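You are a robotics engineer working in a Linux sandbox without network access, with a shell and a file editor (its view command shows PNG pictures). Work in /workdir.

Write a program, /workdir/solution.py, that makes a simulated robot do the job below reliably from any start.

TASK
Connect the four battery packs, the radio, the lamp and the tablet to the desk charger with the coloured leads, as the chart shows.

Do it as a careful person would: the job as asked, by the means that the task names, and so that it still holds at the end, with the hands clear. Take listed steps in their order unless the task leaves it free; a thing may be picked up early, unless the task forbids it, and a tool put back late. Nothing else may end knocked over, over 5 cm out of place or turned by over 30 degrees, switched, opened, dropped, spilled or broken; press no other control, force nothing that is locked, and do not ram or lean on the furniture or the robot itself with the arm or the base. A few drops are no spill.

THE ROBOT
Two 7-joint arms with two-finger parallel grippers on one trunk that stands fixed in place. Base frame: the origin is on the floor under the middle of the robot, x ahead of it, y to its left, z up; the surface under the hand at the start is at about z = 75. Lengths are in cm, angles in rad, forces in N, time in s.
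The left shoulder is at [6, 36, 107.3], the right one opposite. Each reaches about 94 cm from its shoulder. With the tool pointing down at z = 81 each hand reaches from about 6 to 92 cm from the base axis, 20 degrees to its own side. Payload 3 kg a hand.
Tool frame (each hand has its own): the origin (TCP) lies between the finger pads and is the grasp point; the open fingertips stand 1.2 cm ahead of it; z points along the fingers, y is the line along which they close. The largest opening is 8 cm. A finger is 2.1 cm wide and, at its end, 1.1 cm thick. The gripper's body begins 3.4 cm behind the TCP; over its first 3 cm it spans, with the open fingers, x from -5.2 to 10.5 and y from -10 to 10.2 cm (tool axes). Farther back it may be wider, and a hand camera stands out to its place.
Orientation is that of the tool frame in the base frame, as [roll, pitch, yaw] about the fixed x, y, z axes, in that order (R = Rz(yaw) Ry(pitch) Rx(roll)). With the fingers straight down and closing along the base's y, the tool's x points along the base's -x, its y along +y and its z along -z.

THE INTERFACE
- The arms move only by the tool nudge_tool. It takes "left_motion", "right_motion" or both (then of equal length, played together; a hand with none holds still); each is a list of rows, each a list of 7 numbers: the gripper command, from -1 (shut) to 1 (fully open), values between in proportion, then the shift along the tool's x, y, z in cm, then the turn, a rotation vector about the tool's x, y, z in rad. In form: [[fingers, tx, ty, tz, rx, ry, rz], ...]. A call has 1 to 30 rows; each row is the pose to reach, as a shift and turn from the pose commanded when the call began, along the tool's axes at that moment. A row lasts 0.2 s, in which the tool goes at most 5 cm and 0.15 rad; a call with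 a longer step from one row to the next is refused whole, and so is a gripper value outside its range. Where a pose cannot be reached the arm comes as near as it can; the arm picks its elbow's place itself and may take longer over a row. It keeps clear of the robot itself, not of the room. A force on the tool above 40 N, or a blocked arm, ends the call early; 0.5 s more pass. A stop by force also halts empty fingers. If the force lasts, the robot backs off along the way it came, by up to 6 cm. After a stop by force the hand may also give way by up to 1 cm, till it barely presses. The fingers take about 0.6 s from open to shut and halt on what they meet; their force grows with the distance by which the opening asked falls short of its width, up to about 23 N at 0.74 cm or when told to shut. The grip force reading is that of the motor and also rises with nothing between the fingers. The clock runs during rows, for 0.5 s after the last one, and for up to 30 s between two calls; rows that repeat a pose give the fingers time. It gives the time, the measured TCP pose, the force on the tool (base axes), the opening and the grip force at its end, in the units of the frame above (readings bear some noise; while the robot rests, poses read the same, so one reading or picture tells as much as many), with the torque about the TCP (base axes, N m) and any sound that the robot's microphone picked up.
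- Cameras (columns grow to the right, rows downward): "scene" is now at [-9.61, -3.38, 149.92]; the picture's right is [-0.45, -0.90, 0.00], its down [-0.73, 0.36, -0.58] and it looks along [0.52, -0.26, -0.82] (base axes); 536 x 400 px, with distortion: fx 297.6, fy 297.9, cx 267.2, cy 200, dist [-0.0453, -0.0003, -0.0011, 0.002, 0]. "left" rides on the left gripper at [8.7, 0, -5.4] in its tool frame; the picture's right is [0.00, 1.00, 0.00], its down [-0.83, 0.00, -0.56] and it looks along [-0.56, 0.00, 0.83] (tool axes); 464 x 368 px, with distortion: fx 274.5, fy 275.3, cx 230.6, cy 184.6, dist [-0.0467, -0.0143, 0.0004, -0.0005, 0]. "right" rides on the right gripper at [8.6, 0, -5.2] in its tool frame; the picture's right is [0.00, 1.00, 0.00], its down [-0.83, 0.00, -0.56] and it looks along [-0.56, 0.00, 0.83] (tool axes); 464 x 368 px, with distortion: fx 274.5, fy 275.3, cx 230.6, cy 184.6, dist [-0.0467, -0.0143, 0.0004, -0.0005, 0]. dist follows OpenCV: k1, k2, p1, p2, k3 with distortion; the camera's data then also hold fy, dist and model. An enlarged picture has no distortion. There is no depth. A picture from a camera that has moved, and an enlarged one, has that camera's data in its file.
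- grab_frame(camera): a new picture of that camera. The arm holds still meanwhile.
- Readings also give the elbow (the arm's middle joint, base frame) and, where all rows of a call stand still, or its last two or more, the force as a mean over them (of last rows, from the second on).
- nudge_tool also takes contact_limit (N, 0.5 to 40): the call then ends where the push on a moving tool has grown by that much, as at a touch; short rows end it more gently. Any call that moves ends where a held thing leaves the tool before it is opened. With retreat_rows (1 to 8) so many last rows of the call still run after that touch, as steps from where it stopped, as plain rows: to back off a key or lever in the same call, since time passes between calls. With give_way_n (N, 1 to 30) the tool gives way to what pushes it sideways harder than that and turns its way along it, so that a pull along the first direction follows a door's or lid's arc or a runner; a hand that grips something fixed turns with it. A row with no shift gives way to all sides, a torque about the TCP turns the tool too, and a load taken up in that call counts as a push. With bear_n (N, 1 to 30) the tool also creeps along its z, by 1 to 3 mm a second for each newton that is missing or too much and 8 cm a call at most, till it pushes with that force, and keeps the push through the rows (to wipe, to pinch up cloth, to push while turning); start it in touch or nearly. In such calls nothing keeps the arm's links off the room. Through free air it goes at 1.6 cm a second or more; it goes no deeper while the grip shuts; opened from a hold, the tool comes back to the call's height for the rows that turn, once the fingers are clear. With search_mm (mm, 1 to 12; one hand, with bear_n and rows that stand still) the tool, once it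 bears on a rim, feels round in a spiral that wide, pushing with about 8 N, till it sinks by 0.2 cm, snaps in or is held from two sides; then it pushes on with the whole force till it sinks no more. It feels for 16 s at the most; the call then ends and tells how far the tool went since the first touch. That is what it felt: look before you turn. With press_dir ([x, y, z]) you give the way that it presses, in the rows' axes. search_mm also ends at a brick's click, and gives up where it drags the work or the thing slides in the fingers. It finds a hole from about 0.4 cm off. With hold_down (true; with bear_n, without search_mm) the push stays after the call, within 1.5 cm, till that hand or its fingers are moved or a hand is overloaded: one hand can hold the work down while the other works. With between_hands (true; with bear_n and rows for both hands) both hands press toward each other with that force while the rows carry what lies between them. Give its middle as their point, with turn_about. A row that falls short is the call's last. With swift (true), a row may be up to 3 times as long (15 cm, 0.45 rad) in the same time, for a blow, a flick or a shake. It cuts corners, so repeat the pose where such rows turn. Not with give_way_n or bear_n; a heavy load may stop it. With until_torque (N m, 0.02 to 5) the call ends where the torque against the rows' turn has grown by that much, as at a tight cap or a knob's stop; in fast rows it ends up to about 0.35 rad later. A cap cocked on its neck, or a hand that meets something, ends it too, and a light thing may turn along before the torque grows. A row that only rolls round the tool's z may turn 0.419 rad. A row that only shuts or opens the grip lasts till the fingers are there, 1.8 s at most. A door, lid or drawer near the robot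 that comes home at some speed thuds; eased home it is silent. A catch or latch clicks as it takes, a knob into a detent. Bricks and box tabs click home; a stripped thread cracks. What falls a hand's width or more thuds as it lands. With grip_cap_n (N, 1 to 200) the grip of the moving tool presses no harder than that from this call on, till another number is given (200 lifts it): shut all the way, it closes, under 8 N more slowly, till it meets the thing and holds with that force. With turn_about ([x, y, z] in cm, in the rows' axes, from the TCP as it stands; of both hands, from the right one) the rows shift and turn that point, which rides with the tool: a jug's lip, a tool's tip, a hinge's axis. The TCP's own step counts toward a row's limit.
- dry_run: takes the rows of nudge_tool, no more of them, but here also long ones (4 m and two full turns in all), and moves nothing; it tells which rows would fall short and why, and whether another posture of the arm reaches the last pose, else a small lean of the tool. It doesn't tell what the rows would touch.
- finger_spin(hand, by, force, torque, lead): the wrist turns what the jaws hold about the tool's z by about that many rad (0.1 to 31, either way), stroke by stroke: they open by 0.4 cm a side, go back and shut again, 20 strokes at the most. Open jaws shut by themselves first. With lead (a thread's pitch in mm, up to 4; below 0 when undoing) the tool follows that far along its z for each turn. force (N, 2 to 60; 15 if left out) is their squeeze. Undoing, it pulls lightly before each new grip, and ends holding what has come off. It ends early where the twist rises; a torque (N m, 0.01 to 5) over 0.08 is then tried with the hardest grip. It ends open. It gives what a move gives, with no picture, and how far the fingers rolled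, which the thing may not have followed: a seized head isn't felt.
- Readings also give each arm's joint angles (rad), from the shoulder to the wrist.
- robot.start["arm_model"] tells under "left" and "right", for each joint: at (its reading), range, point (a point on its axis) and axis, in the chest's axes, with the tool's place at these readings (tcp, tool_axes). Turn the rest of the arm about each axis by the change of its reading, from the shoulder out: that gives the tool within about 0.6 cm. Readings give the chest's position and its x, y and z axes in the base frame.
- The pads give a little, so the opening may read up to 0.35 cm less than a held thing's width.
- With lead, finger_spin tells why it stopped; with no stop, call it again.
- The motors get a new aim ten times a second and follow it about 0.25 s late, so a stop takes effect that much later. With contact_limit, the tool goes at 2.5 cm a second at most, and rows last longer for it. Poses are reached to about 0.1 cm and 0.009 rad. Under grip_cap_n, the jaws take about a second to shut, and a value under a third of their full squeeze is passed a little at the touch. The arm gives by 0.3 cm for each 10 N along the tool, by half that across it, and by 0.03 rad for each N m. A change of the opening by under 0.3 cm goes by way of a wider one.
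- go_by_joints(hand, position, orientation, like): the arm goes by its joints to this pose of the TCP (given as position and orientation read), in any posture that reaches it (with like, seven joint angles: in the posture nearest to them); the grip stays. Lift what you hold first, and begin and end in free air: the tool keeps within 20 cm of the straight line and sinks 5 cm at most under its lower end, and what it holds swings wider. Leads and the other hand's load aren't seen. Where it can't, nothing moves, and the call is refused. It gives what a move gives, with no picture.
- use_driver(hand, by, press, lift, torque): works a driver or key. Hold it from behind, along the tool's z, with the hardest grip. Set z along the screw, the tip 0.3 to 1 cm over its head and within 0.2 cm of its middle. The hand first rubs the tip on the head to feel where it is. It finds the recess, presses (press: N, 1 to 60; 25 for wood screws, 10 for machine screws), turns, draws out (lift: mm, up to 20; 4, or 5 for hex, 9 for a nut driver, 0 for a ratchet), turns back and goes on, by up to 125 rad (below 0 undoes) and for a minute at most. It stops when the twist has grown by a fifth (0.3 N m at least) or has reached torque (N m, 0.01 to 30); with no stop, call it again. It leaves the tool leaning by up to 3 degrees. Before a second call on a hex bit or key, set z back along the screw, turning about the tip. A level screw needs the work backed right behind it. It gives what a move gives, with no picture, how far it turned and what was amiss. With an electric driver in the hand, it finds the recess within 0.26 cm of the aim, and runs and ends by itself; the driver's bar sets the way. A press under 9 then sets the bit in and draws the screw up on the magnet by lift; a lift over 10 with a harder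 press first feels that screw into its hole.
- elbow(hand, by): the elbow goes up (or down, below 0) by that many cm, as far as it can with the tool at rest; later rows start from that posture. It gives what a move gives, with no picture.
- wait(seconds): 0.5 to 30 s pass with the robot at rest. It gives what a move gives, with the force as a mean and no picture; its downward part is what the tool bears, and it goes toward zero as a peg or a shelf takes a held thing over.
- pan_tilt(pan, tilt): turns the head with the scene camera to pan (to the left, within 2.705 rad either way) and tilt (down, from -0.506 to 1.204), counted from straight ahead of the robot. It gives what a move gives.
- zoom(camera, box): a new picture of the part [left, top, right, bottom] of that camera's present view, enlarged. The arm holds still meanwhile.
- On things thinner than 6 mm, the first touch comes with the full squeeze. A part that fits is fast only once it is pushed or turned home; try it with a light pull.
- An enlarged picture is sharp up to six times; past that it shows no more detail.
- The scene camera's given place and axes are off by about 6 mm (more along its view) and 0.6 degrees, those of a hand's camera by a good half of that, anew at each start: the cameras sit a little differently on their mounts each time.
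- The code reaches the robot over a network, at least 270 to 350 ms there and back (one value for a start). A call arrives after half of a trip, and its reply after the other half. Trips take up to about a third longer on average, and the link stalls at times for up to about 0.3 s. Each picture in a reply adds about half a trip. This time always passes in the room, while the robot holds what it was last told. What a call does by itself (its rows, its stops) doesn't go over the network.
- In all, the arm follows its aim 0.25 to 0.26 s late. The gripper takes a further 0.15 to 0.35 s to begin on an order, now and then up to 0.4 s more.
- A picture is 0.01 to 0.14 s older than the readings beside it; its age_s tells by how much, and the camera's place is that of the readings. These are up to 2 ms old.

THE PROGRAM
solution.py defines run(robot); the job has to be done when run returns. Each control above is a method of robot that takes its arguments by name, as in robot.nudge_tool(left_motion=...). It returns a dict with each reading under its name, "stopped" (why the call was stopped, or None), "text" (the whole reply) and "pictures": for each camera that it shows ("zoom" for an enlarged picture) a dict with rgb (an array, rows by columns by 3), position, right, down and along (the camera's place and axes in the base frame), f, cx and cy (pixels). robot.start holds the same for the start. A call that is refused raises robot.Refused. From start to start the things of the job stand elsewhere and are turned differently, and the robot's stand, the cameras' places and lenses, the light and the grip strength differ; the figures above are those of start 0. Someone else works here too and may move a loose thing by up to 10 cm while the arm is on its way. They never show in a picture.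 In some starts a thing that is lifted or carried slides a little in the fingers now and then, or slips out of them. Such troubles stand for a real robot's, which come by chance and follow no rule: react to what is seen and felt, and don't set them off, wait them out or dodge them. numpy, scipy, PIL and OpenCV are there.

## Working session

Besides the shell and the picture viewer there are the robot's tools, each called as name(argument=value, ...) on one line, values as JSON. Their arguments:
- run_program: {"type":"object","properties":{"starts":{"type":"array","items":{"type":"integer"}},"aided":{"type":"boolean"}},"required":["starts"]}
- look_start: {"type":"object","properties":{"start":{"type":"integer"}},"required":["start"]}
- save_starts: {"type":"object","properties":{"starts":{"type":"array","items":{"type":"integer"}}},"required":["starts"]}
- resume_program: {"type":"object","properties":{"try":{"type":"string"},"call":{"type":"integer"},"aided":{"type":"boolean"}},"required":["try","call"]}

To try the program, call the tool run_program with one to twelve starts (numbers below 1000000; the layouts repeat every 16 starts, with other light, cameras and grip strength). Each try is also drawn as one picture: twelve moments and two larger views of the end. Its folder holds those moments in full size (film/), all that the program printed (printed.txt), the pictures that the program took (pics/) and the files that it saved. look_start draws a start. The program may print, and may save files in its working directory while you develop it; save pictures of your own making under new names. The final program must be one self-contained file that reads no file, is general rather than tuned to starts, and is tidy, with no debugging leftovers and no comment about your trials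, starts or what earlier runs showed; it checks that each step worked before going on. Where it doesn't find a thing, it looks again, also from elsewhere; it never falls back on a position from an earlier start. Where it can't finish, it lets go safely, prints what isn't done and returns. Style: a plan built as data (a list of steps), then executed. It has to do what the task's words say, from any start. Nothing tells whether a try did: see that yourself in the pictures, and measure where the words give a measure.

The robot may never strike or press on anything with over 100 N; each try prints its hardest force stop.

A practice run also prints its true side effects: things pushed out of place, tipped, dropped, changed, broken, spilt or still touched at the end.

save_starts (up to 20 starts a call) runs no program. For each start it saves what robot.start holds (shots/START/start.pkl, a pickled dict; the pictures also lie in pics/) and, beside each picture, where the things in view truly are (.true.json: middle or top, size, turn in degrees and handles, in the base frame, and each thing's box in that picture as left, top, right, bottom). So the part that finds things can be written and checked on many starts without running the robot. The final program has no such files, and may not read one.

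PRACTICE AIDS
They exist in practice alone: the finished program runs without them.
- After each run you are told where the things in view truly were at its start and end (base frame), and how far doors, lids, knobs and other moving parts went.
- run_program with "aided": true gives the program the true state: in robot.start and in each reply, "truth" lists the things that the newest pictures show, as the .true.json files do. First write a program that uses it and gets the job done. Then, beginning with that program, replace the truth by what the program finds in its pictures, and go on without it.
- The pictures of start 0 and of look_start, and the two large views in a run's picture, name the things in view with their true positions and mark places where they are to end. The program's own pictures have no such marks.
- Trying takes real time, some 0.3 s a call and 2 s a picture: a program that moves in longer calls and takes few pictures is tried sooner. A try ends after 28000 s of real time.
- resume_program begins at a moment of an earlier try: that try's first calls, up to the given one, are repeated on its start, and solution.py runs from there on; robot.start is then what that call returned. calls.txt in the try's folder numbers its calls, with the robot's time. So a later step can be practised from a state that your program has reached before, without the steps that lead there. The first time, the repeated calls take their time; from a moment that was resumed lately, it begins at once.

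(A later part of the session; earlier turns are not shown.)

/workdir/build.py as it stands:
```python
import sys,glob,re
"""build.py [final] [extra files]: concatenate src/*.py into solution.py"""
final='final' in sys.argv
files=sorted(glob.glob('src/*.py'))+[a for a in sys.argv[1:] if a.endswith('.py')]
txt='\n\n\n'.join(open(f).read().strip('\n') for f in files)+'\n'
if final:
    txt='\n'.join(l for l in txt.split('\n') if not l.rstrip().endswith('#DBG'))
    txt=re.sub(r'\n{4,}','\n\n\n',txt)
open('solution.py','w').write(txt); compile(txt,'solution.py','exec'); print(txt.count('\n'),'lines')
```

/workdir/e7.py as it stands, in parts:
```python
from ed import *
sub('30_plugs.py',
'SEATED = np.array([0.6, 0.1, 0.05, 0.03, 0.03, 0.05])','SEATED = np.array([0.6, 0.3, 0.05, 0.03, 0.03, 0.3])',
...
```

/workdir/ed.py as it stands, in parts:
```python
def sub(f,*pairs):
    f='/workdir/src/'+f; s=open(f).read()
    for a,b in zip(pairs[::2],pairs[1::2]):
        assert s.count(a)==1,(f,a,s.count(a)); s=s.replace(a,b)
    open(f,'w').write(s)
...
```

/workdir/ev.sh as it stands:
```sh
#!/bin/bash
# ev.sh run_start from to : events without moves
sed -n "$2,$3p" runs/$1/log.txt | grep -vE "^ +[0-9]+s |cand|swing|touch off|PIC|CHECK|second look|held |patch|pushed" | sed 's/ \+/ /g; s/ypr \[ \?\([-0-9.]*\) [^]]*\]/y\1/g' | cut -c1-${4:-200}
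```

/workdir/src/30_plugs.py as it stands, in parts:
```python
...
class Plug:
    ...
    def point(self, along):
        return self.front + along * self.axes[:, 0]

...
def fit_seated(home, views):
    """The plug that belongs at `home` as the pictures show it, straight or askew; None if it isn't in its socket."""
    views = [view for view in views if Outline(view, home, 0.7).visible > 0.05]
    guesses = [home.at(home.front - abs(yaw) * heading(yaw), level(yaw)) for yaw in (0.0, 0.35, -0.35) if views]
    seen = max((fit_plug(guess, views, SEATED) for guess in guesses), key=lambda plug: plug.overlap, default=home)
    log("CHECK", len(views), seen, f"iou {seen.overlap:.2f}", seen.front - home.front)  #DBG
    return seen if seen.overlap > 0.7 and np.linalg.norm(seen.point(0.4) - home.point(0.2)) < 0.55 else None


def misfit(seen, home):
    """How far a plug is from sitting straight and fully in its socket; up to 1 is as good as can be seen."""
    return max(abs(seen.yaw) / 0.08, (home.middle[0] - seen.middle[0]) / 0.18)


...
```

```bash
cd /workdir && python - <<'EOF'
from ed import *
sub('30_plugs.py','''    return seen if seen.overlap > 0.7 and np.linalg.norm(seen.point(0.4) - home.point(0.2)) < 0.55 else None
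''','''    in_the_mouth = np.linalg.norm(seen.point(0.4) - home.point(0.3)) < 0.55
    return seen if in_the_mouth and seen.overlap > (0.75 if misfit(seen, home) > 1 else 0.4) else None
''')
EOF
python build.py; ./ev.sh 032_start208 600 720 150 | grep -v "cable \["; echo; ./ev.sh 032_start222 705 1000 150 | grep -v "cable \["; python sh.py 032_start208 3 1.3 45 49 50 032_start222:53 032_start222:55 032_start222:58
```

```text
1960 lines
 found {'port 1': black round [ 36.08 -16.9 75.51] y-0.73 m0.83, 'pack 2': black round [48.86 4.62 75.57] y0.3 m0.82}
 found {}
 found {'port 2': blue round [ 45.28 -26.55 75.53] y-0.4 m0.92, 'pack 1': blue round [ 45.02 -31.19 75.55] y-0.36 m0.92}
 found {}
 found {}
STEP deliver port 3 yellow misses 0
 found {'port 3': yellow round [47.12 2.13 75.54] y-0.17 m0.94}
 grasp yellow round [47.12 2.13 75.54] y-0.17 m0.94 ([0.45, 0.0, 0.0, 2.3, 0.45, 1.2, 0.0], 2.89)
 grasp yellow round [47.11 2.15 75.51] y-0.16 m0.93 ([0.45, 0.0, 0.0, 2.3, 0.45, 1.2, -0.3], 2.61)
CAUGHT
DONE port 3
 found {}
 found {'port 2': blue round [ 45.28 -26.51 75.52] y-0.38 m0.91}
 found {}
 found {}
STEP deliver pack 2 black misses 0
 found {}
 found {'port 1': black round [ 36.56 -22.5 75.56] y-1.17 m0.87, 'pack 2': black round [ 55.83 -18.74 75.55] y0.76 m0.85}
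 found {'port 1': black round [ 53.16 -20.1 75.55] y-2.61 m0.77, 'pack 2': black round [ 56.27 -18.73 75.55] y0.29 m0.88}
 grasp black round [ 56.27 -18.73 75.55] y0.29 m0.88 None
 grasp black round [ 56.27 -18.73 75.55] y0.29 m0.88 None
 grasp black round [ 56.27 -18.73 75.55] y0.29 m0.88 None
 grasp black round [ 56.27 -18.73 75.55] y0.29 m0.88 None
TROUBLE the plug lies out of the hand's reach
TROUBLE in drag its cable is out of the hand's reach
STEP deliver pack 2 black misses 1
 found {'pack 2': black round [ 56.22 -18.76 75.55] y0.31 m0.86}
 grasp black round [ 56.22 -18.76 75.55] y0.31 m0.86 None
 grasp black round [ 56.22 -18.76 75.55] y0.31 m0.86 None
 grasp black round [ 56.22 -18.76 75.55] y0.31 m0.86 None
 grasp black round [ 56.22 -18.76 75.55] y0.31 m0.86 None
TROUBLE the plug lies out of the hand's reach
TROUBLE in drag its cable is out of the hand's reach
STEP deliver pack 2 black misses 2
 found {'pack 2': black round [ 56.23 -18.76 75.55] y0.3 m0.86}
 grasp black round [ 56.23 -18.76 75.55] y0.3 m0.86 None
 grasp black round [ 56.23 -18.76 75.55] y0.3 m0.86 None
 grasp black round [ 56.23 -18.76 75.55] y0.3 m0.86 None
 grasp black round [ 56.23 -18.76 75.55] y0.3 m0.86 None
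TROUBLE the plug lies out of the hand's reach

 found {'pack 2': black round [40.95 1.37 75.62] y0.59 m0.80}
TROUBLE another lead lies on its cable
 drag 3.8668718360802092 7 [34.66 -3.7 76.29] -> [ 27.52 -10.12 74.99] 0.72 1.6
STEP deliver pack 2 black misses 1
 found {'pack 2': black round [32.65 -2.96 75.59] y1.06 m0.81}
 grasp black round [32.65 -2.96 75.59] y1.06 m0.81 ([0.0, 0.35, 0.0, 1.85, 0.0, 1.2, 0.0], 1.69)
 grasp black round [32.49 -2.91 75.59] y1.11 m0.76 ([0.0, 0.35, 0.0, 2.05, 0.0, 1.2, 0.0], 1.88)
TROUBLE the arm can't get there clear of the wall and of itself
STEP deliver pack 2 black misses 0
 found {'pack 2': black round [36.44 -3.16 75.63] y0.35 m0.80}
 grasp black round [36.44 -3.16 75.63] y0.35 m0.80 ([0.0, 0.35, 0.0, 1.85, 0.0, 1.2, 0.0], 0.0)
 grasp black round [36.38 -3.09 75.61] y0.38 m0.77 ([0.0, 0.35, 0.0, 1.85, 0.0, 1.2, 0.0], 0.0)
TROUBLE the arm can't get there clear of the wall and of itself
STEP deliver pack 2 black misses 0
 found {'pack 2': black round [35.88 -1.74 75.62] y0.43 m0.81}
 grasp black round [35.88 -1.74 75.62] y0.43 m0.81 ([0.0, 0.35, 0.0, 1.85, 0.0, 1.2, 0.0], 0.0)
 grasp black round [35.9 -1.79 75.81] y0.4 m0.82 ([0.0, 0.48, 0.0, 1.85, 0.0, 1.2, 0.0], 0.02)
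TROUBLE the arm can't get there clear of the wall and of itself
STEP deliver pack 2 black misses 0
 found {'pack 2': black round [24.45 2.43 75.57] y1.66 m0.86}
 found {'pack 2': black round [35.59 -0.79 75.53] y0.45 m0.93}
 found {'pack 2': black round [35.69 -0.99 75.56] y0.45 m0.80}
 found {'pack 2': black round [35.63 -0.88 75.61] y0.44 m0.83}
 grasp black round [35.63 -0.88 75.61] y0.44 m0.83 ([0.0, 0.35, 0.0, 1.85, 0.0, 1.2, 0.0], 0.0)
 grasp black round [35.62 -0.9 75.81] y0.42 m0.75 ([0.0, 0.48, 0.0, 1.85, 0.0, 1.2, 0.0], 0.02)
 searched ['snap'] [-0.01 -0.01 0.31]
DONE pack 2
 found {'port 2': blue round [40.04 -6.58 75.55] y0.75 m0.92, 'pack 1': blue round [ 51.7 -19.65 75.52] y0.09 m0.91}
 found {'port C': green flat [ 52.08 -24.48 75.43] y0.07 m0.91}
 found {}
 found {}
MAKE WAY port 2 4.2
STEP slide_back port 2 blue misses 0
 found {'port 2': blue round [40.05 -6.54 75.53] y0.76 m0.97, 'pack 1': blue round [ 51.63 -19.67 75.53] y0.08 m0.92}
 grasp blue round [40.05 -6.54 75.53] y0.76 m0.97 ([0.0, 0.2, 0.0, 1.85, 0.0, 1.2, 0.0], 0.42)
 grasp blue round [40.03 -6.54 75.52] y0.76 m0.93 ([0.0, 0.35, 0.0, 2.3, 0.0, 1.2, 0.0], 0.43)
FREE
```

View /workdir/m.png

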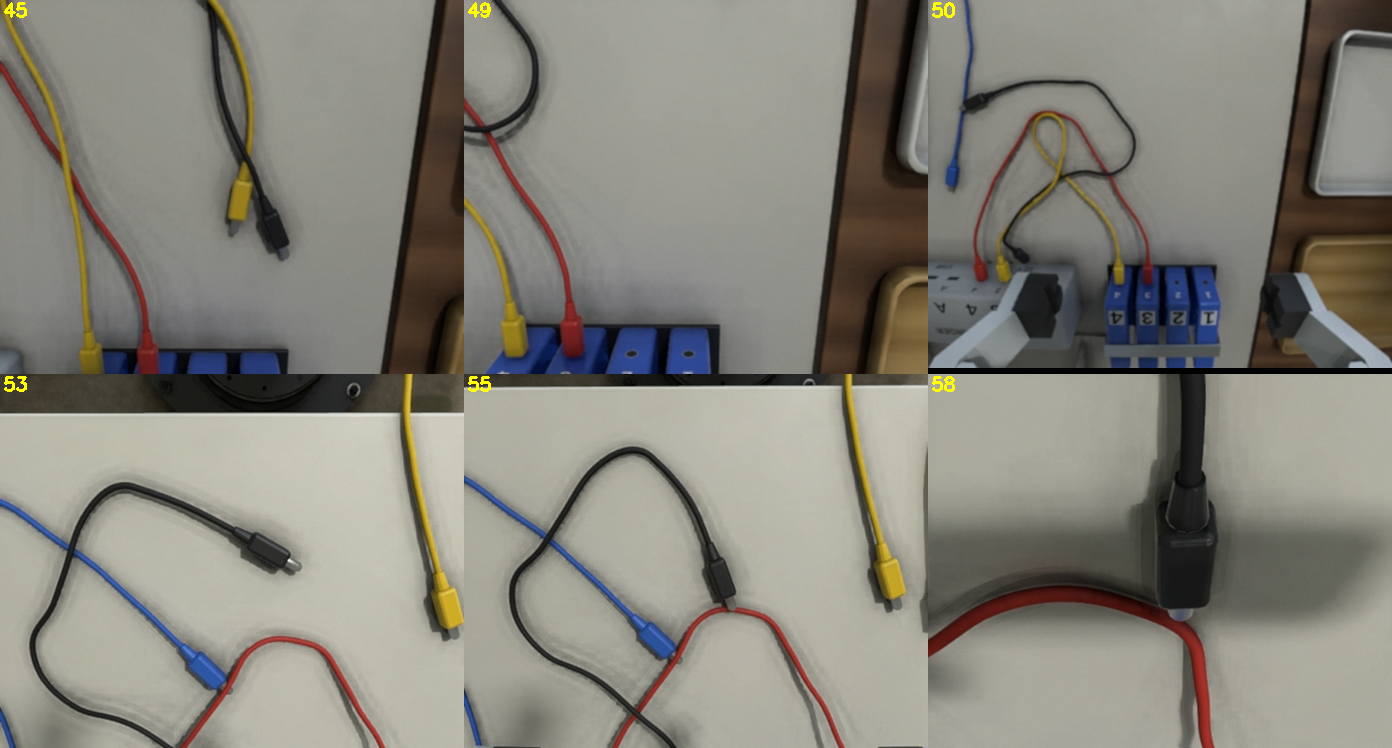

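```bash
cd /workdir && ls && wc -l src/*.py && python build.py && python -c "import ast;ast.parse(open('solution.py').read())" && cat build.py
```

```text
build.py
caught.sh
dev.py
e1.py
e2.py
e3.py
e4.py
e5.py
e6.py
e7.py
e8.py
ed.py
endv.py
ev.sh
exp
kin.py
lg.sh
lib0.py
log.txt
lq.sh
m.png
m1.png
mkres.py
mont.py
mos.py
mv.sh
names.py
ov.py
pics
runs
sh.py
shots
sock.py
solution.py
src
src_023
src_025
src_027
src_028
src_032
src_old
src_v1
st.py
start0
t1.py
t10.py
t11.py
t12.py
t13.py
t14.py
t15.py
t16.py
t17.py
t18.py
t19.py
t2.py
t20.py
t21.py
t22.py
t23.py
t24.py
t25.py
t26.py
t27.py
t28.py
t29.py
t3.py
t30.py
t31.py
t32.py
t33.py
t34.py
t35.py
t36.py
t37.py
t38.py
t39.py
t4.py
t40.pkl
t40.py
t41.py
t42.py
t43.py
t44.py
t5.py
t6.py
t7.py
t8.py
t9.py
tr.sh
tri.py
view
xp1.py
xp2.py
xp3.py
xp4.py
xp5.py
xp_base.py
xp_res.py
    36 src/00_head.py
    14 src/02_const.py
    51 src/04_poses.py
    90 src/05_arm.py
   109 src/06_hand.py
    93 src/10_view.py
    22 src/15_colours.py
    47 src/20_sockets.py
   128 src/25_survey.py
   209 src/30_plugs.py
   188 src/40_desk.py
   219 src/45_grasp.py
   609 src/50_job.py
   119 src/60_plan.py
  1934 total
1960 lines
import sys,glob,re
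"""build.py [final] [extra files]: concatenate src/*.py into solution.py"""
final='final' in sys.argv
files=sorted(glob.glob('src/*.py'))+[a for a in sys.argv[1:] if a.endswith('.py')]
txt='\n\n\n'.join(open(f).read().strip('\n') for f in files)+'\n'
if final:
    txt='\n'.join(l for l in txt.split('\n') if not l.rstrip().endswith('#DBG'))
    txt=re.sub(r'\n{4,}','\n\n\n',txt)
open('solution.py','w').write(txt); compile(txt,'solution.py','exec'); print(txt.count('\n'),'lines')
```

```bash
cd /workdir && cat src/50_job.py
```

```text
# ---------------------------------------------------------------- the work

# where the sockets are looked at from: place along the row from the packs' middle, yaw, pitch, roll
STATIONS = ((0, 0, -0.1, 0), (-2, 0.5, 0.4, -0.25), (1, -0.2, 0.35, 0), (-10, -0.6, 0.1, 0.2), (-20, 0, 0.45, 0),
            (-23, 0.7, 0.1, -0.2), (-30, -0.7, 0.1, 0.25), (-42, -0.3, 0.35, 0.1), (-38, 0.3, 0.3, 0.2),
            (-50, -0.1, 0.4, 0.15), (-52, -0.6, 0.1, 0), (-54, -0.3, 0.2, 0.25))
MORE_STATIONS = ((-54, -0.2, 0.45, 0.25), (-46, 0, 0.2, 0.1), (-36, -0.2, 0.45, 0), (-26, 0.2, 0.3, 0),
                 (-16, -0.2, 0.3, 0), (-4, 0, 0.45, 0), (1, 0.2, 0.3, -0.1))
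OVERVIEWS = ((42, -15, 112), (50, 0, 114), (36, 0, 110), (55, -15, 116))
HOVER, CARRY_HEIGHT, FREEING_LIFT, TOW_PULL, SNAG_FORCE = 4.5, 8.0, 17.0, 14.0, 2.2
UPRIGHT = attitude(0, -0.1)


class Blocked(Trouble):
    """The plug can't be taken up where it lies."""


class Askew(Trouble):
    """The plug stands on its side."""


class Snagged(Trouble):
    """The lead or the hand caught on something."""


class Lost(Trouble):
    """The plug isn't in any picture."""


def within_reach(position, rotation):
    """The pose, drawn toward the shoulder if the arm would be stretched, or away from it if the arm would be cramped."""
    toward = (SHOULDER - position) * (1, 1, 0)
    shift = 1.2 * max(0, 2.5 - spare_reach(position, rotation)) - max(0, 13 - spare_fold(position, rotation))
    return position + toward / np.linalg.norm(toward) * shift, rotation


class Worker:
    """Does the steps of the plan with the right hand."""

    def __init__(self, robot):
        self.robot, self.hand = robot, Hand(robot, "right")
        self.desk = self.tint = self.held = None
        self.colour_of, self.partner, self.order = {}, {}, ()
        self.askew, self.pressed = {}, []

    # ---- getting to know the desk

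    def make_room(self):
        """Takes the left hand out of the way."""
        left = Hand(self.robot, "left")
        left.move((np.array([38, left.position[1], 110]), attitude()), [30, 48, 108], step=4)

    def survey(self):
        """Finds the sockets and reads the chart."""
        for place in OVERVIEWS:
            self.hand.move((place, attitude()))
            packs = find_packs(self.hand.picture())
            if packs is not None and self.find_sockets(packs):
                return self.read_chart()
        raise Trouble("the sockets weren't found")

    def find_sockets(self, packs):
        hand, views = self.hand, []
        face, middle, height = packs + SOCKET_HEIGHT * UP
        hand.arm.wall = middle - WALL_BESIDE_PACKS
        hand.reach(hand.aim, (np.array([face - 14, middle - 4, height + 20]), attitude(0, 0.2)))
        for stations in (STATIONS, MORE_STATIONS):
            for along, *angles in stations:
                target = np.array([face, middle + along, height])
                pose = within_reach(*pose_to_see(target - 1.4 * UP, 19, attitude(*angles)))
                with contextlib.suppress(Awkward):
                    hand.reach(hand.aim, pose, then=[(pose[0] + 4 * LEFT, UPRIGHT)])
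                    views.append(hand.picture(target, 22))
            for band, scatter in ((2.0, 1.5), (1.0, 0.4), (1.0, 0.25)):
                sightings = [s for view in views
                             for s in spot_sockets(view, face, (middle - 66, middle + 10), (height - band, height + band))]
                groups = group_sightings(sightings, scatter) if sightings else []
                if len(groups) < 6:
                    break
                hand.mount, places = calibrate(groups, hand.mount)
                face, _, height = np.median(places, 0)
                for view in views:
                    view.set_mount(hand.mount)
            else:
                sockets = name_sockets(groups, places)
                if sockets:
                    self.desk = Desk(sockets)
                    hand.arm.wall = self.desk.wall
                    log("DESK", hand.mount, self.desk.face, self.desk.top, places.T); keep("desk", (hand.mount, sockets))  #DBG
                    return True
        hand.shift(15 * UP)
        return False

    def read_chart(self):
        for back, aside, pitch in ((30, 0, 0.5), (28, 6, 0.45), (32, -6, 0.55), (34, -12, 0.5), (34, 12, 0.5), (24, 0, 0.35)):
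            middle = self.desk.sockets["port A"] + (18, aside - 1, 15)
            self.travel(middle + (-back, 0, 22), attitude(0, pitch), opening=8)
            chart = read_chart(self.hand.picture(middle, 54), middle)
            log("CHART", chart)  #DBG
            if chart:
                for colour, (port, device) in chart.items():
                    self.colour_of.update({port: colour, device: colour})
                    self.partner.update({port: device, device: port})
                    self.desk.expect_loop(colour, (port, device))
                return
        raise Trouble("the chart couldn't be read")

    # ---- moving and looking

    def upright(self, position):
        """A pose near this place, in the open and with the wrist well bent, from which the arm can go anywhere."""
        x, y, z = position
        x = np.clip(x, SHOULDER[0] + 28, self.desk.face - 13)
        return self.desk.off_the_wall(np.array([x, y, max(z, self.desk.top + CARRY_HEIGHT)]), UPRIGHT)

    def travel(self, position, rotation, step=3.0, then=(), **options):
        """Up, across and down again, clear of the devices and the wall; true if the hand got there."""
        hand = self.hand
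        rise = self.desk.top + CARRY_HEIGHT - hand.aim[0][2]
        if rise > 1 and options.get("opening", 0) > hand.opening:
            hand.shift(rise * UP, step=1.0, rest=0)
        if angle_between(hand.aim[1], UPRIGHT) > 0.3 or hand.arm.slack(hand.joints) < 0.3:
            try:
                if not self.cross(self.upright(hand.aim[0]), step=step, **options):
                    return False
            except Awkward:
                self.unwind()
        then = [*then, self.upright(position)]
        try:
            return self.cross((position, rotation), step=step, then=then, **options)
        except Awkward:
            return (self.cross(self.upright(position), step=step, **options)
                    and self.cross((position, rotation), step=step, then=then, **options))

    def cross(self, goal, step, **options):
        hand, desk = self.hand, self.desk
        for z in desk.top + CARRY_HEIGHT + np.arange(0, 19, 3):
            ends = [(np.array([*at[:2], max(at[2], z)]), turned) for at, turned in (hand.aim, goal)]
            across = [desk.off_the_wall(*pose) for pose in ends[:1] + poses_along(ends[0], ends[1:], step - 0.5)]
            if desk.room(*map(np.array, zip(*across)), np.full(len(across), hand.width)).min() > 0.8:
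                break
        return hand.reach(*across, goal, step=step, **options)

    def unwind(self):
        """Rises, and goes by the joints to an easy posture from one that leads nowhere."""
        hand, desk = self.hand, self.desk
        log("UNWIND")  #DBG
        x, y, _ = self.upright(hand.aim[0])[0]
        hand.move(np.array([x, y, desk.top + 18]), step=2.0)
        pose = desk.off_the_wall(np.array([desk.face - 15, y, desk.top + 18]), UPRIGHT, 5.0)
        hand.go_by_joints(pose, hand.arm.easy_posture(pose, hand.joints))

    def look(self, target=None, span=None, ignored=None):
        """A picture with its colours sorted, but not within the `ignored` hulls: the devices and their plugs."""
        view, desk = self.hand.picture(target, span), self.desk
        view.hidden += desk.shapes() + [plug.corners(0.2) for plug in desk.plugged.values()] if ignored is None else ignored
        table = desk.table[::5, ::5]
        if self.tint is None:
            shade, seen = view.sample(table)
            self.tint = np.median(shade[seen], 0)
            log("TINT", self.tint); keep("tint", self.tint)  #DBG
        return view.sort_colours(self.tint, table)

    def look_down(self, place, height, span=None):
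        """A picture of the table around a place, from nearly straight above."""
        desk, rotation = self.desk, attitude(0, -0.25)
        eye = np.array([min(place[0] - 0.2 * height, desk.face - 12), place[1], desk.top + height])
        self.travel(*desk.off_the_wall(*within_reach(eye - rotation @ CAMERA_IN_TOOL, rotation)), opening=8)
        view = self.look(place if span else None, span)
        desk.note_leads(view)
        return view

    def sockets_for(self, colour):
        return [socket for socket, its in self.colour_of.items() if its == colour]

    def loose(self, colour):
        """The sockets that still wait for a plug of this colour."""
        return [socket for socket in self.sockets_for(colour) if socket not in self.desk.plugged]

    def leads_before(self, colour):
        """The sockets of each lead that is connected before this one."""
        return [self.sockets_for(other) for other in COLOURS if other not in self.order[self.order.index(colour):]]

    def in_the_way(self, socket, leads):
        """How far the plug for this socket, or its cable near it, lies within the loops of these leads."""
        if socket not in self.desk.lying:
            return -np.inf
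        return self.desk.intrusion(leads, np.array([self.desk.lying[socket].point(along) for along in (0.5, -4, -8)])).max()

    def connected(self):
        """The sockets of each lead that is plugged in at both ends."""
        return [self.sockets_for(colour) for colour in COLOURS if not self.loose(colour)]

    def entangled(self, socket):
        """How far back the plug for this socket has to be drawn to be clear of the connected leads, or 0."""
        plug, colours = self.desk.lying[socket], [colour for colour in COLOURS if not self.loose(colour)]
        return threaded(self.desk, plug, colours) or 1.5 * hemmed_in(self.desk, plug, colours)

    def open_leads(self):
        return [colour for colour in COLOURS if self.loose(colour)]

    def note_plugs(self, colour, spotted):
        """Keeps where the loose plugs of a lead lie; gives the sockets whose plugs were among the spotted."""
        sockets = self.loose(colour)
        plugs = best_plugs(spotted, [PLUG_FOR[socket] for socket in sockets])

        def strayed(order):
            return sum(np.linalg.norm(plug.middle - self.desk.lying[socket].middle)
                       for socket, plug in zip(sockets, order) if plug and socket in self.desk.lying)

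        if PLUG_FOR[sockets[0]] == "round":
            plugs = min(itertools.permutations(plugs), key=strayed)
        found = {socket: plug for socket, plug in zip(sockets, plugs) if plug}
        self.desk.lying.update(found)
        log("  found", found)  #DBG
        return list(found)

    def scan(self, colours, closer=False):
        """Looks over the whole table for the loose plugs of these leads."""
        desk = self.desk
        height, rows, count = (24, (-8, -21), 4) if closer else (30, (-15.5,), 3)
        places = grid(desk.face + np.array(rows), np.linspace(desk.wall + 14, desk.edge - 14, count), desk.top).reshape(-1, 3)
        if abs(places[-1, 1] - self.hand.position[1]) < abs(places[0, 1] - self.hand.position[1]):
            places = places[::-1]
        return self.look_for(colours, places, height)

    def look_for(self, colours, places, height):
        """Looks down at these places for the loose plugs of these leads; gives the sockets whose plugs were seen."""
        desk, spotted = self.desk, {colour: [] for colour in colours}
        for place in places:
            with contextlib.suppress(Awkward):
                view = self.look_down(place, height)
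                for colour in colours:
                    kinds = [PLUG_FOR[socket] for socket in self.loose(colour)]
                    spotted[colour] += spot_plugs(view, colour, kinds, desk.table[:, desk.around(place, 21)[1]])
        return [socket for colour in colours for socket in self.note_plugs(colour, spotted[colour])]

    def find_plugs(self):
        """Finds all loose plugs, with a closer look if one is missing."""
        colours = self.open_leads()
        if len(self.scan(colours)) < sum(len(self.loose(colour)) for colour in colours):
            self.scan(colours, closer=True)

    def locate(self, socket):
        """The plug for this socket in a fresh picture from above, and that picture."""
        colour, desk = self.colour_of[socket], self.desk
        kinds = [PLUG_FOR[its] for its in self.loose(colour)]
        for closer in (None, False, True):
            if closer is not None and socket not in self.scan([colour], closer):
                continue
            for _ in range(2 if socket in self.desk.lying else 0):
                place = self.desk.lying[socket].middle
                view = self.look_down(place, 24, 26)
                if socket not in self.note_plugs(colour, spot_plugs(view, colour, kinds, desk.table[desk.around(place, 14)])):
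                    break
                if np.linalg.norm(self.desk.lying[socket].middle - place) < 5:
                    return self.desk.lying[socket], view
        raise Lost("its plug wasn't found")

    # ---- handling a plug

    def pick(self, socket, goal, misses, even_if_entangled):
        """Takes the plug for this socket from the table, in a grip that suits the `goal` socket if there is one."""
        hand, desk = self.hand, self.desk
        plug, above = self.locate(socket)
        if self.entangled(socket) and not even_if_entangled:
            raise Blocked("its plug is entangled with another lead")
        grasp, most_pitch = self.approach(plug, goal, misses)
        views = [above, self.look(plug.middle, 9)]
        lying, leaning = (fit_plug(plug, views, spread) for spread in (LYING, LEANING))
        closer = leaning if leaning.match > lying.match + 0.04 else lying
        log("    second look", lying, leaning)  #DBG
        if closer.match < 0.4:
            raise Trouble("the plug isn't where it was seen")
        if closer.match > 0.7:
            plug, grasp = closer, plan_grasp(desk, closer, goal, misses, most_pitch) or grasp
        on_edge = plug.kind == "round" and abs(leaning.roll) > 0.3
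        if not self.close_on(grasp, plug.width, 0.37 if on_edge else 0.0):
            if plug.kind != "round" and abs(hand.width + 0.08 - plug.height) < 0.15:
                self.turn_over(socket, plug, misses)
                raise Askew("the plug stands on its side")
            hand.grip(max(hand.width, plug.width) + 1)
            raise Trouble("the fingers don't hold it alone")
        held = plug.seen_from(hand.position, hand.rotation)
        along = held.axes[:, 0] * (1, 0, 1) / np.hypot(*held.axes[::2, 0])
        self.held = held.at(held.point(-1.4) * (1, 0, 1) + 1.4 * along, np.c_[along, LEFT, np.cross(along, LEFT)])
        self.held.spin = np.pi / 4 * (hand.width > plug.width + 0.1)
        back = max(0, plug.point(plug.tip)[0] - (desk.face - 4))
        hand.move(hand.aim[0] + 1.3 * UP, hand.aim[0] + (-back, 0, 1.8), step=0.5, rest=0, contact_limit=SNAG_FORCE)
< truncated lines 290-340 >
....1):
        """Comes down around a plug or cable of that width and shuts the fingers; true if they hold just that."""
        hand = self.hand
        hand.move((grasp.position + HOVER * UP, grasp.rotation), grasp.position + 1.5 * UP, opening=grasp.opening, step=1.2, rest=2)
        if hand.settle(grasp.position + 0.25 * UP, step=0.2, contact_limit=2.5):
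            hand.settle(grasp.position, step=0.07, contact_limit=2.5)
        log("    touch off", hand.position - grasp.position)  #DBG
        if hand.position[2] > grasp.position[2] + 0.45:
            raise Trouble("something is under the fingers")
        slant = abs(hand.rotation[2, 1])
        while hand.opening > width + 2.2 or slant > 0.05 and hand.opening > width + 0.31:
            narrower = max(width + 0.3, hand.opening - 1.6)
            hand.shift(-UP * (hand.opening - narrower) / 2 * slant, opening=narrower, rest=1, contact_limit=6)
        hand.grip(0)
        return -0.27 < hand.width - width < excess

    def drag_out(self, socket, misses):
        """Draws a plug that the fingers can't get at into the open by its cable."""
        hand, desk, plug = self.hand, self.desk, self.desk.lying[socket]
        self.look_down(plug.point(-7), 30)
        drag = plan_drag(desk, plug, self.anchor(socket), misses - 1, self.entangled(socket))
        if drag is None:
            raise Trouble("its cable is out of the hand's reach")
        grasp, poses, drawn = drag
        self.hover(grasp, then=poses[-1:])
        if not self.close_on(grasp._replace(position=grasp.position - 0.07 * UP), 2 * CABLE_RADIUS):
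            self.let_go(hand.width + 1)
            raise Trouble("the fingers don't hold its cable alone")
        if hand.follow(poses, contact_limit=SNAG_FORCE):
            desk.lying[socket] = drawn
        hand.shift(-0.8 * UP, step=0.3, contact_limit=2.5)
        self.let_go(1.2)

    def anchor(self, socket):
        """Where the other end of this socket's lead is plugged in, or None."""
        partner = self.desk.plugged.get(self.partner[socket])
        return partner.middle if partner else None

    def carry(self, socket, position, rotation):
        """Brings the held plug there."""
        start = self.hand.aim
        if not self.travel(position, rotation, step=2.0, contact_limit=SNAG_FORCE):
            self.give_back(socket, start)
        self.check_hold()

    def give_back(self, socket, start):
        """After a snag, takes the held plug back the way it came, and sets it down if it came from the table."""
        hand = self.hand
        log("CAUGHT")  #DBG
        above = np.r_[start[0][:2], max(start[0][2], hand.aim[0][2])], start[1]
        with contextlib.suppress(Awkward):
            hand.reach(hand.aim, above, start, step=1.5, contact_limit=2 * SNAG_FORCE)
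        if start[0][2] < self.desk.top + CARRY_HEIGHT - 2:
            self.lower(socket)
        raise Snagged("the lead or the hand caught on something")

    def check_hold(self):
        if self.hand.width < self.held.width - 0.4:
            raise Trouble("the plug slipped out")
        if self.hand.width > self.held.width + self.held.spin / 2 + 0.1:
            raise Trouble("something is caught beside the plug")

    def tow(self, socket, other):
        """Draws the lead's other plug into the open by the held one."""
        desk, start = self.desk, other.middle
        side = 1 if start[1] < (desk.wall + desk.edge) / 2 else -1
        back = min(start[0] - max(desk.face - 31, SHOULDER[0] + 28), CABLE_LENGTH)
        across = np.sqrt((CABLE_LENGTH + 3 + TOW_PULL) ** 2 - back ** 2)
        goal = np.array([start[0] - back, np.clip(start[1] + side * across, desk.wall + 13, desk.edge), desk.top + CARRY_HEIGHT])
        self.carry(socket, goal, attitude(0, 0.1))
        toward = (goal - start) * (1, 1, 0)
        distance = np.linalg.norm(toward)
        return other.at(other.front + toward / distance * max(0, distance - CABLE_LENGTH - 3), other.axes)

    def examine(self, socket, least_patch):
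        """Sees how the plug sits in the fingers, with the table behind it."""
        hand, desk = self.hand, self.desk
        place = np.array([desk.face - 13, desk.sockets[socket][1], desk.top + CARRY_HEIGHT])
        self.carry(socket, *desk.off_the_wall(place, UPRIGHT))
        self.held.spin *= hand.width > self.held.width + 0.1
        expected = self.held.carried_by(hand.position, hand.rotation)
        seen = fit_plug(expected, [self.look(expected.middle, 6, []).doubt_around(expected)], HELD)
        log("    held", expected, "->", seen, "by", expected.axes.T @ (seen.front - expected.front))  #DBG
        if seen.match < 0.6:
            raise Trouble("the plug isn't seen between the fingers")
        self.held = seen.seen_from(hand.position, hand.rotation)
        log("    patch", round(patch(self.held), 2), "lean", desk.way_in(self.held, socket))  #DBG
        if patch(self.held) < least_patch or desk.way_in(self.held, socket) is None:
            raise Trouble("the plug needs a better grip")

    def held_pitch(self):
        """The hand's pitch at which the held plug is level."""
        return np.arctan2(self.held.axes[2, 0], -self.held.axes[0, 0])

    def push_in(self, socket):
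        """Pushes the held plug into the socket; true if it snapped in, else it is drawn back."""
        hand, desk, held = self.hand, self.desk, self.held
        axes = level(*LEANS[desk.way_in(held, socket)])
        ready = held.hand_pose(desk.sockets[socket] - held.tip * axes[:, 0] - (0.9, 0, 0.05), axes)
        hand.reach(hand.aim, desk.off_the_wall(ready[0] + (-3, 0, 1), ready[1]), step=1.5, rest=0,
                   then=[ready, ready[0] + 2 * FORWARD, self.upright(ready[0])])
        if not hand.move(ready, step=0.6, rest=2, contact_limit=5):
            hand.shift(-3 * FORWARD, step=0.4)
            return False
        hand.settle()
        self.check_hold()
        hand.shift((held.tip + 1.8) * FORWARD, step=0.15, contact_limit=16)
        log("    pushed", hand.sounds, held.carried_by(hand.position, hand.rotation).front - desk.sockets[socket])  #DBG
        if "snap" not in hand.sounds:
            self.check_hold()
            hand.move(hand.aim[0], rest=1, bear_n=18, search_mm=3, press_dir=[float(v) for v in FORWARD @ hand.rotation])
            log("    searched", hand.sounds, held.carried_by(hand.position, hand.rotation).front - desk.sockets[socket])  #DBG
        if "snap" in hand.sounds:
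            return True
        hand.shift(-3 * FORWARD, step=0.4)
        return False

    def let_go(self, opening, way=UP):
        """Opens the fingers and draws them off what they held."""
        self.hand.grip(opening)
        self.held = None
        self.hand.shift(2.2 * way, step=0.5, rest=0)

    def put_down(self, socket, near=None):
        """Lays the held plug on a free part of the table, near the hand or near a given place."""
        hand, desk, held = self.hand, self.desk, self.held
        if hand.width > held.height - 0.3:
            spot = desk.free_spot(held.colour, hand.position if near is None else near, self.anchor(socket)) - 0.7 * FORWARD
            pitch = np.clip(self.held_pitch(), 0, 0.45)
            with contextlib.suppress(Awkward):
                self.travel(spot + (tip_depth(pitch) + 2.5) * UP, attitude(0, pitch), step=2.0, contact_limit=SNAG_FORCE, then=[spot])
        self.lower(socket)

    def lower(self, socket):
        """Sets the held plug on the table under the hand."""
        hand = self.hand
        lowest = finger_points(hand.position, hand.rotation, hand.width)[:, 2].min()
        hand.shift((self.desk.top + 0.1 - lowest) * UP, step=0.3, contact_limit=2.5)
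        self.desk.lying[socket] = self.held.carried_by(hand.position, hand.rotation)
        self.let_go(self.held.width + 0.8)

    def slide_back(self, socket):
        """Takes the held plug low over the table to a place outside the loops that come before its own."""
        hand, desk = self.hand, self.desk
        others = [plug for its, plug in self.desk.lying.items() if its != socket]
        spot = desk.parking_spot(self.desk.lying[socket], self.leads_before(self.held.colour), others)
        log("    spot", spot, "from", self.desk.lying[socket].middle)  #DBG
        pitch = np.clip(self.held_pitch(), 0, 0.45)
        goal = spot - 0.7 * FORWARD + (tip_depth(pitch) + 1.8) * UP, attitude(0, pitch)
        way = [desk.off_the_wall(*pose, 0.6) for pose in poses_along(hand.aim, [goal], 1.0)]
        start = hand.aim
        if not hand.reach(start, *way, step=1.5, contact_limit=SNAG_FORCE):
            self.give_back(socket, start)
        self.check_hold()
        self.lower(socket)

    def seat(self, socket):
        """Puts the held plug into the socket and lets go of it."""
        desk, colour = self.desk, self.held.colour
        for least_patch in (WEAK_PATCH, FIRM_PATCH):
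            self.examine(socket, least_patch)
            if self.push_in(socket):
                desk.plugged[socket] = self.held.at(desk.sockets[socket], np.eye(3))
                del desk.lying[socket]
                if not self.loose(colour):
                    desk.leads[colour] = desk.loops[colour].copy()
                log("DONE", socket)  #DBG
                return self.let_go(self.held.width + 0.3, -self.hand.rotation[:, 2])
        raise Trouble("the plug didn't snap in")

    def with_plug(self, socket, goal, action, tries):
        """Takes the plug for this socket and acts with it; after a trouble it tries again in another way."""
        misses = 0
        for attempt in range(tries):
            log("STEP", action.__name__, socket, self.colour_of[socket], "misses", misses)  #DBG
            try:
                self.pick(socket, goal, misses, even_if_entangled=attempt % 3 == 2)
                return action(socket)
            except Lost:
                raise
            except Trouble as trouble:
                log("TROUBLE", trouble)  #DBG
                last = trouble
            misses = 0 if self.held else misses + 1
            if self.held:
                self.put_down(socket)
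            elif isinstance(last, (Blocked, Snagged)) or misses % 2 == 0 and not isinstance(last, Askew):
                try:
                    self.drag_out(socket, misses)
                except Trouble as trouble:
                    log("TROUBLE in drag", trouble)  #DBG
                    last = trouble
        raise last

    def deliver(self, socket):
        """Seats the held plug, after towing the lead's other end out if the hand couldn't get at that."""
        desk, partner = self.desk, self.partner[socket]
        other = desk.lying.get(partner)
        if other and not plan_grasp(desk, left_lying(other, desk.sockets[socket]), partner):
            if other.middle[1] < desk.wall + 20 or not plan_drag(desk, other, desk.sockets[socket]):
                with contextlib.suppress(Awkward):
                    self.desk.lying[partner] = self.tow(socket, other)
        self.seat(socket)

    # ---- the steps

    def plug_in(self, socket):
        """Brings the right plug to this socket and pushes it home."""
        self.with_plug(socket, socket, self.deliver, tries=6)

    def park(self, socket):
        """Takes the plug for this socket out of the way of the leads that come before its own."""
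        self.with_plug(socket, None, self.slide_back, tries=3)

    def make_way(self, socket):
        """Parks the plugs that have come to lie where the loop of this socket's lead will be."""
        desk, colour = self.desk, self.colour_of[socket]
        lead, later = self.sockets_for(colour), [other for other in self.order[self.order.index(colour) + 1:] if self.loose(other)]
        middle = np.array([desk.face - 14, np.mean([desk.sockets[its][1] for its in lead]), desk.top])
        for its in self.look_for(later, [middle], 30) if later else ():
            if self.in_the_way(its, [lead]) > 1.5:
                log("MAKE WAY", its, round(float(self.in_the_way(its, [lead])), 1))  #DBG
                with contextlib.suppress(Trouble):
                    self.park(its)

    def inspect(self):
        """Looks at every plug in its socket, from more sides if in doubt; notes the askew ones and those that are out."""
        desk, self.askew, self.hand.heard_pop = self.desk, {}, False
        for group in (DEVICES[:4], PORTS[:4], PORTS[4:], DEVICES[4:6], DEVICES[6:]):
            views, doubtful = [], {socket: None for socket in group if socket in desk.plugged}
            for offset, pitch in (((1.5, 0, 13), -0.25), ((3, 0, 16), 0.1), ((0, 3, 21), 0.0)):
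                with contextlib.suppress(Awkward):
                    if doubtful:
                        middle = np.mean([desk.plugged[socket].middle for socket in doubtful], 0)
                        self.travel(*desk.off_the_wall(*within_reach(middle + offset, attitude(0, pitch))), opening=8)
                        views.append(self.look(middle, 18, desk.shapes()))
                        fits = {socket: fit_seated(desk.plugged[socket], views) for socket in doubtful}
                        doubtful = {socket: seen for socket, seen in fits.items()
                                    if not seen or misfit(seen, desk.plugged[socket]) > 1}
            for socket, seen in doubtful.items():
                log("ASKEW" if seen else "OUT", socket, seen)  #DBG
                if seen:
                    self.askew[socket] = seen
                else:
                    del desk.plugged[socket]

    def press_home(self, socket):
        """Straightens a plug that sits askew and pushes it home, with the fingers astride its cable."""
        hand = self.hand
        self.pressed.append(socket)
        rotation, opening, astride, in_line = plan_press(self.desk, self.askew[socket], socket)
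        if not self.travel(astride + 3.5 * UP, rotation, opening=opening, then=[astride, in_line + 2 * FORWARD]):
            raise Trouble("the hand didn't get over the plug")
        hand.move(astride + 1.5 * UP, step=1.0, rest=2)
        hand.settle(astride, step=0.2, contact_limit=3)
        if hand.position[2] < astride[2] + 0.4:
            hand.move(np.r_[in_line[:2], hand.aim[0][2]], opening=0.7, step=0.15, rest=3, contact_limit=8)
            hand.move(np.r_[in_line[0] + 2, in_line[1], hand.aim[0][2]], step=0.15, contact_limit=14)
            hand.shift(-0.4 * FORWARD, opening=1.4, step=0.1)
        hand.shift(3.5 * UP, step=0.5, rest=0)

    def withdraw(self):
        """Takes the hand away from the work, empty."""
        if self.held:
            self.put_down(next(s for s in self.loose(self.held.colour) if PLUG_FOR[s] == self.held.kind))
        if self.desk:
            try:
                self.travel(self.desk.sockets["port A"] + (-20, 0, 26), attitude(), opening=8)
            except Awkward:
                self.hand.shift(10 * UP)
```

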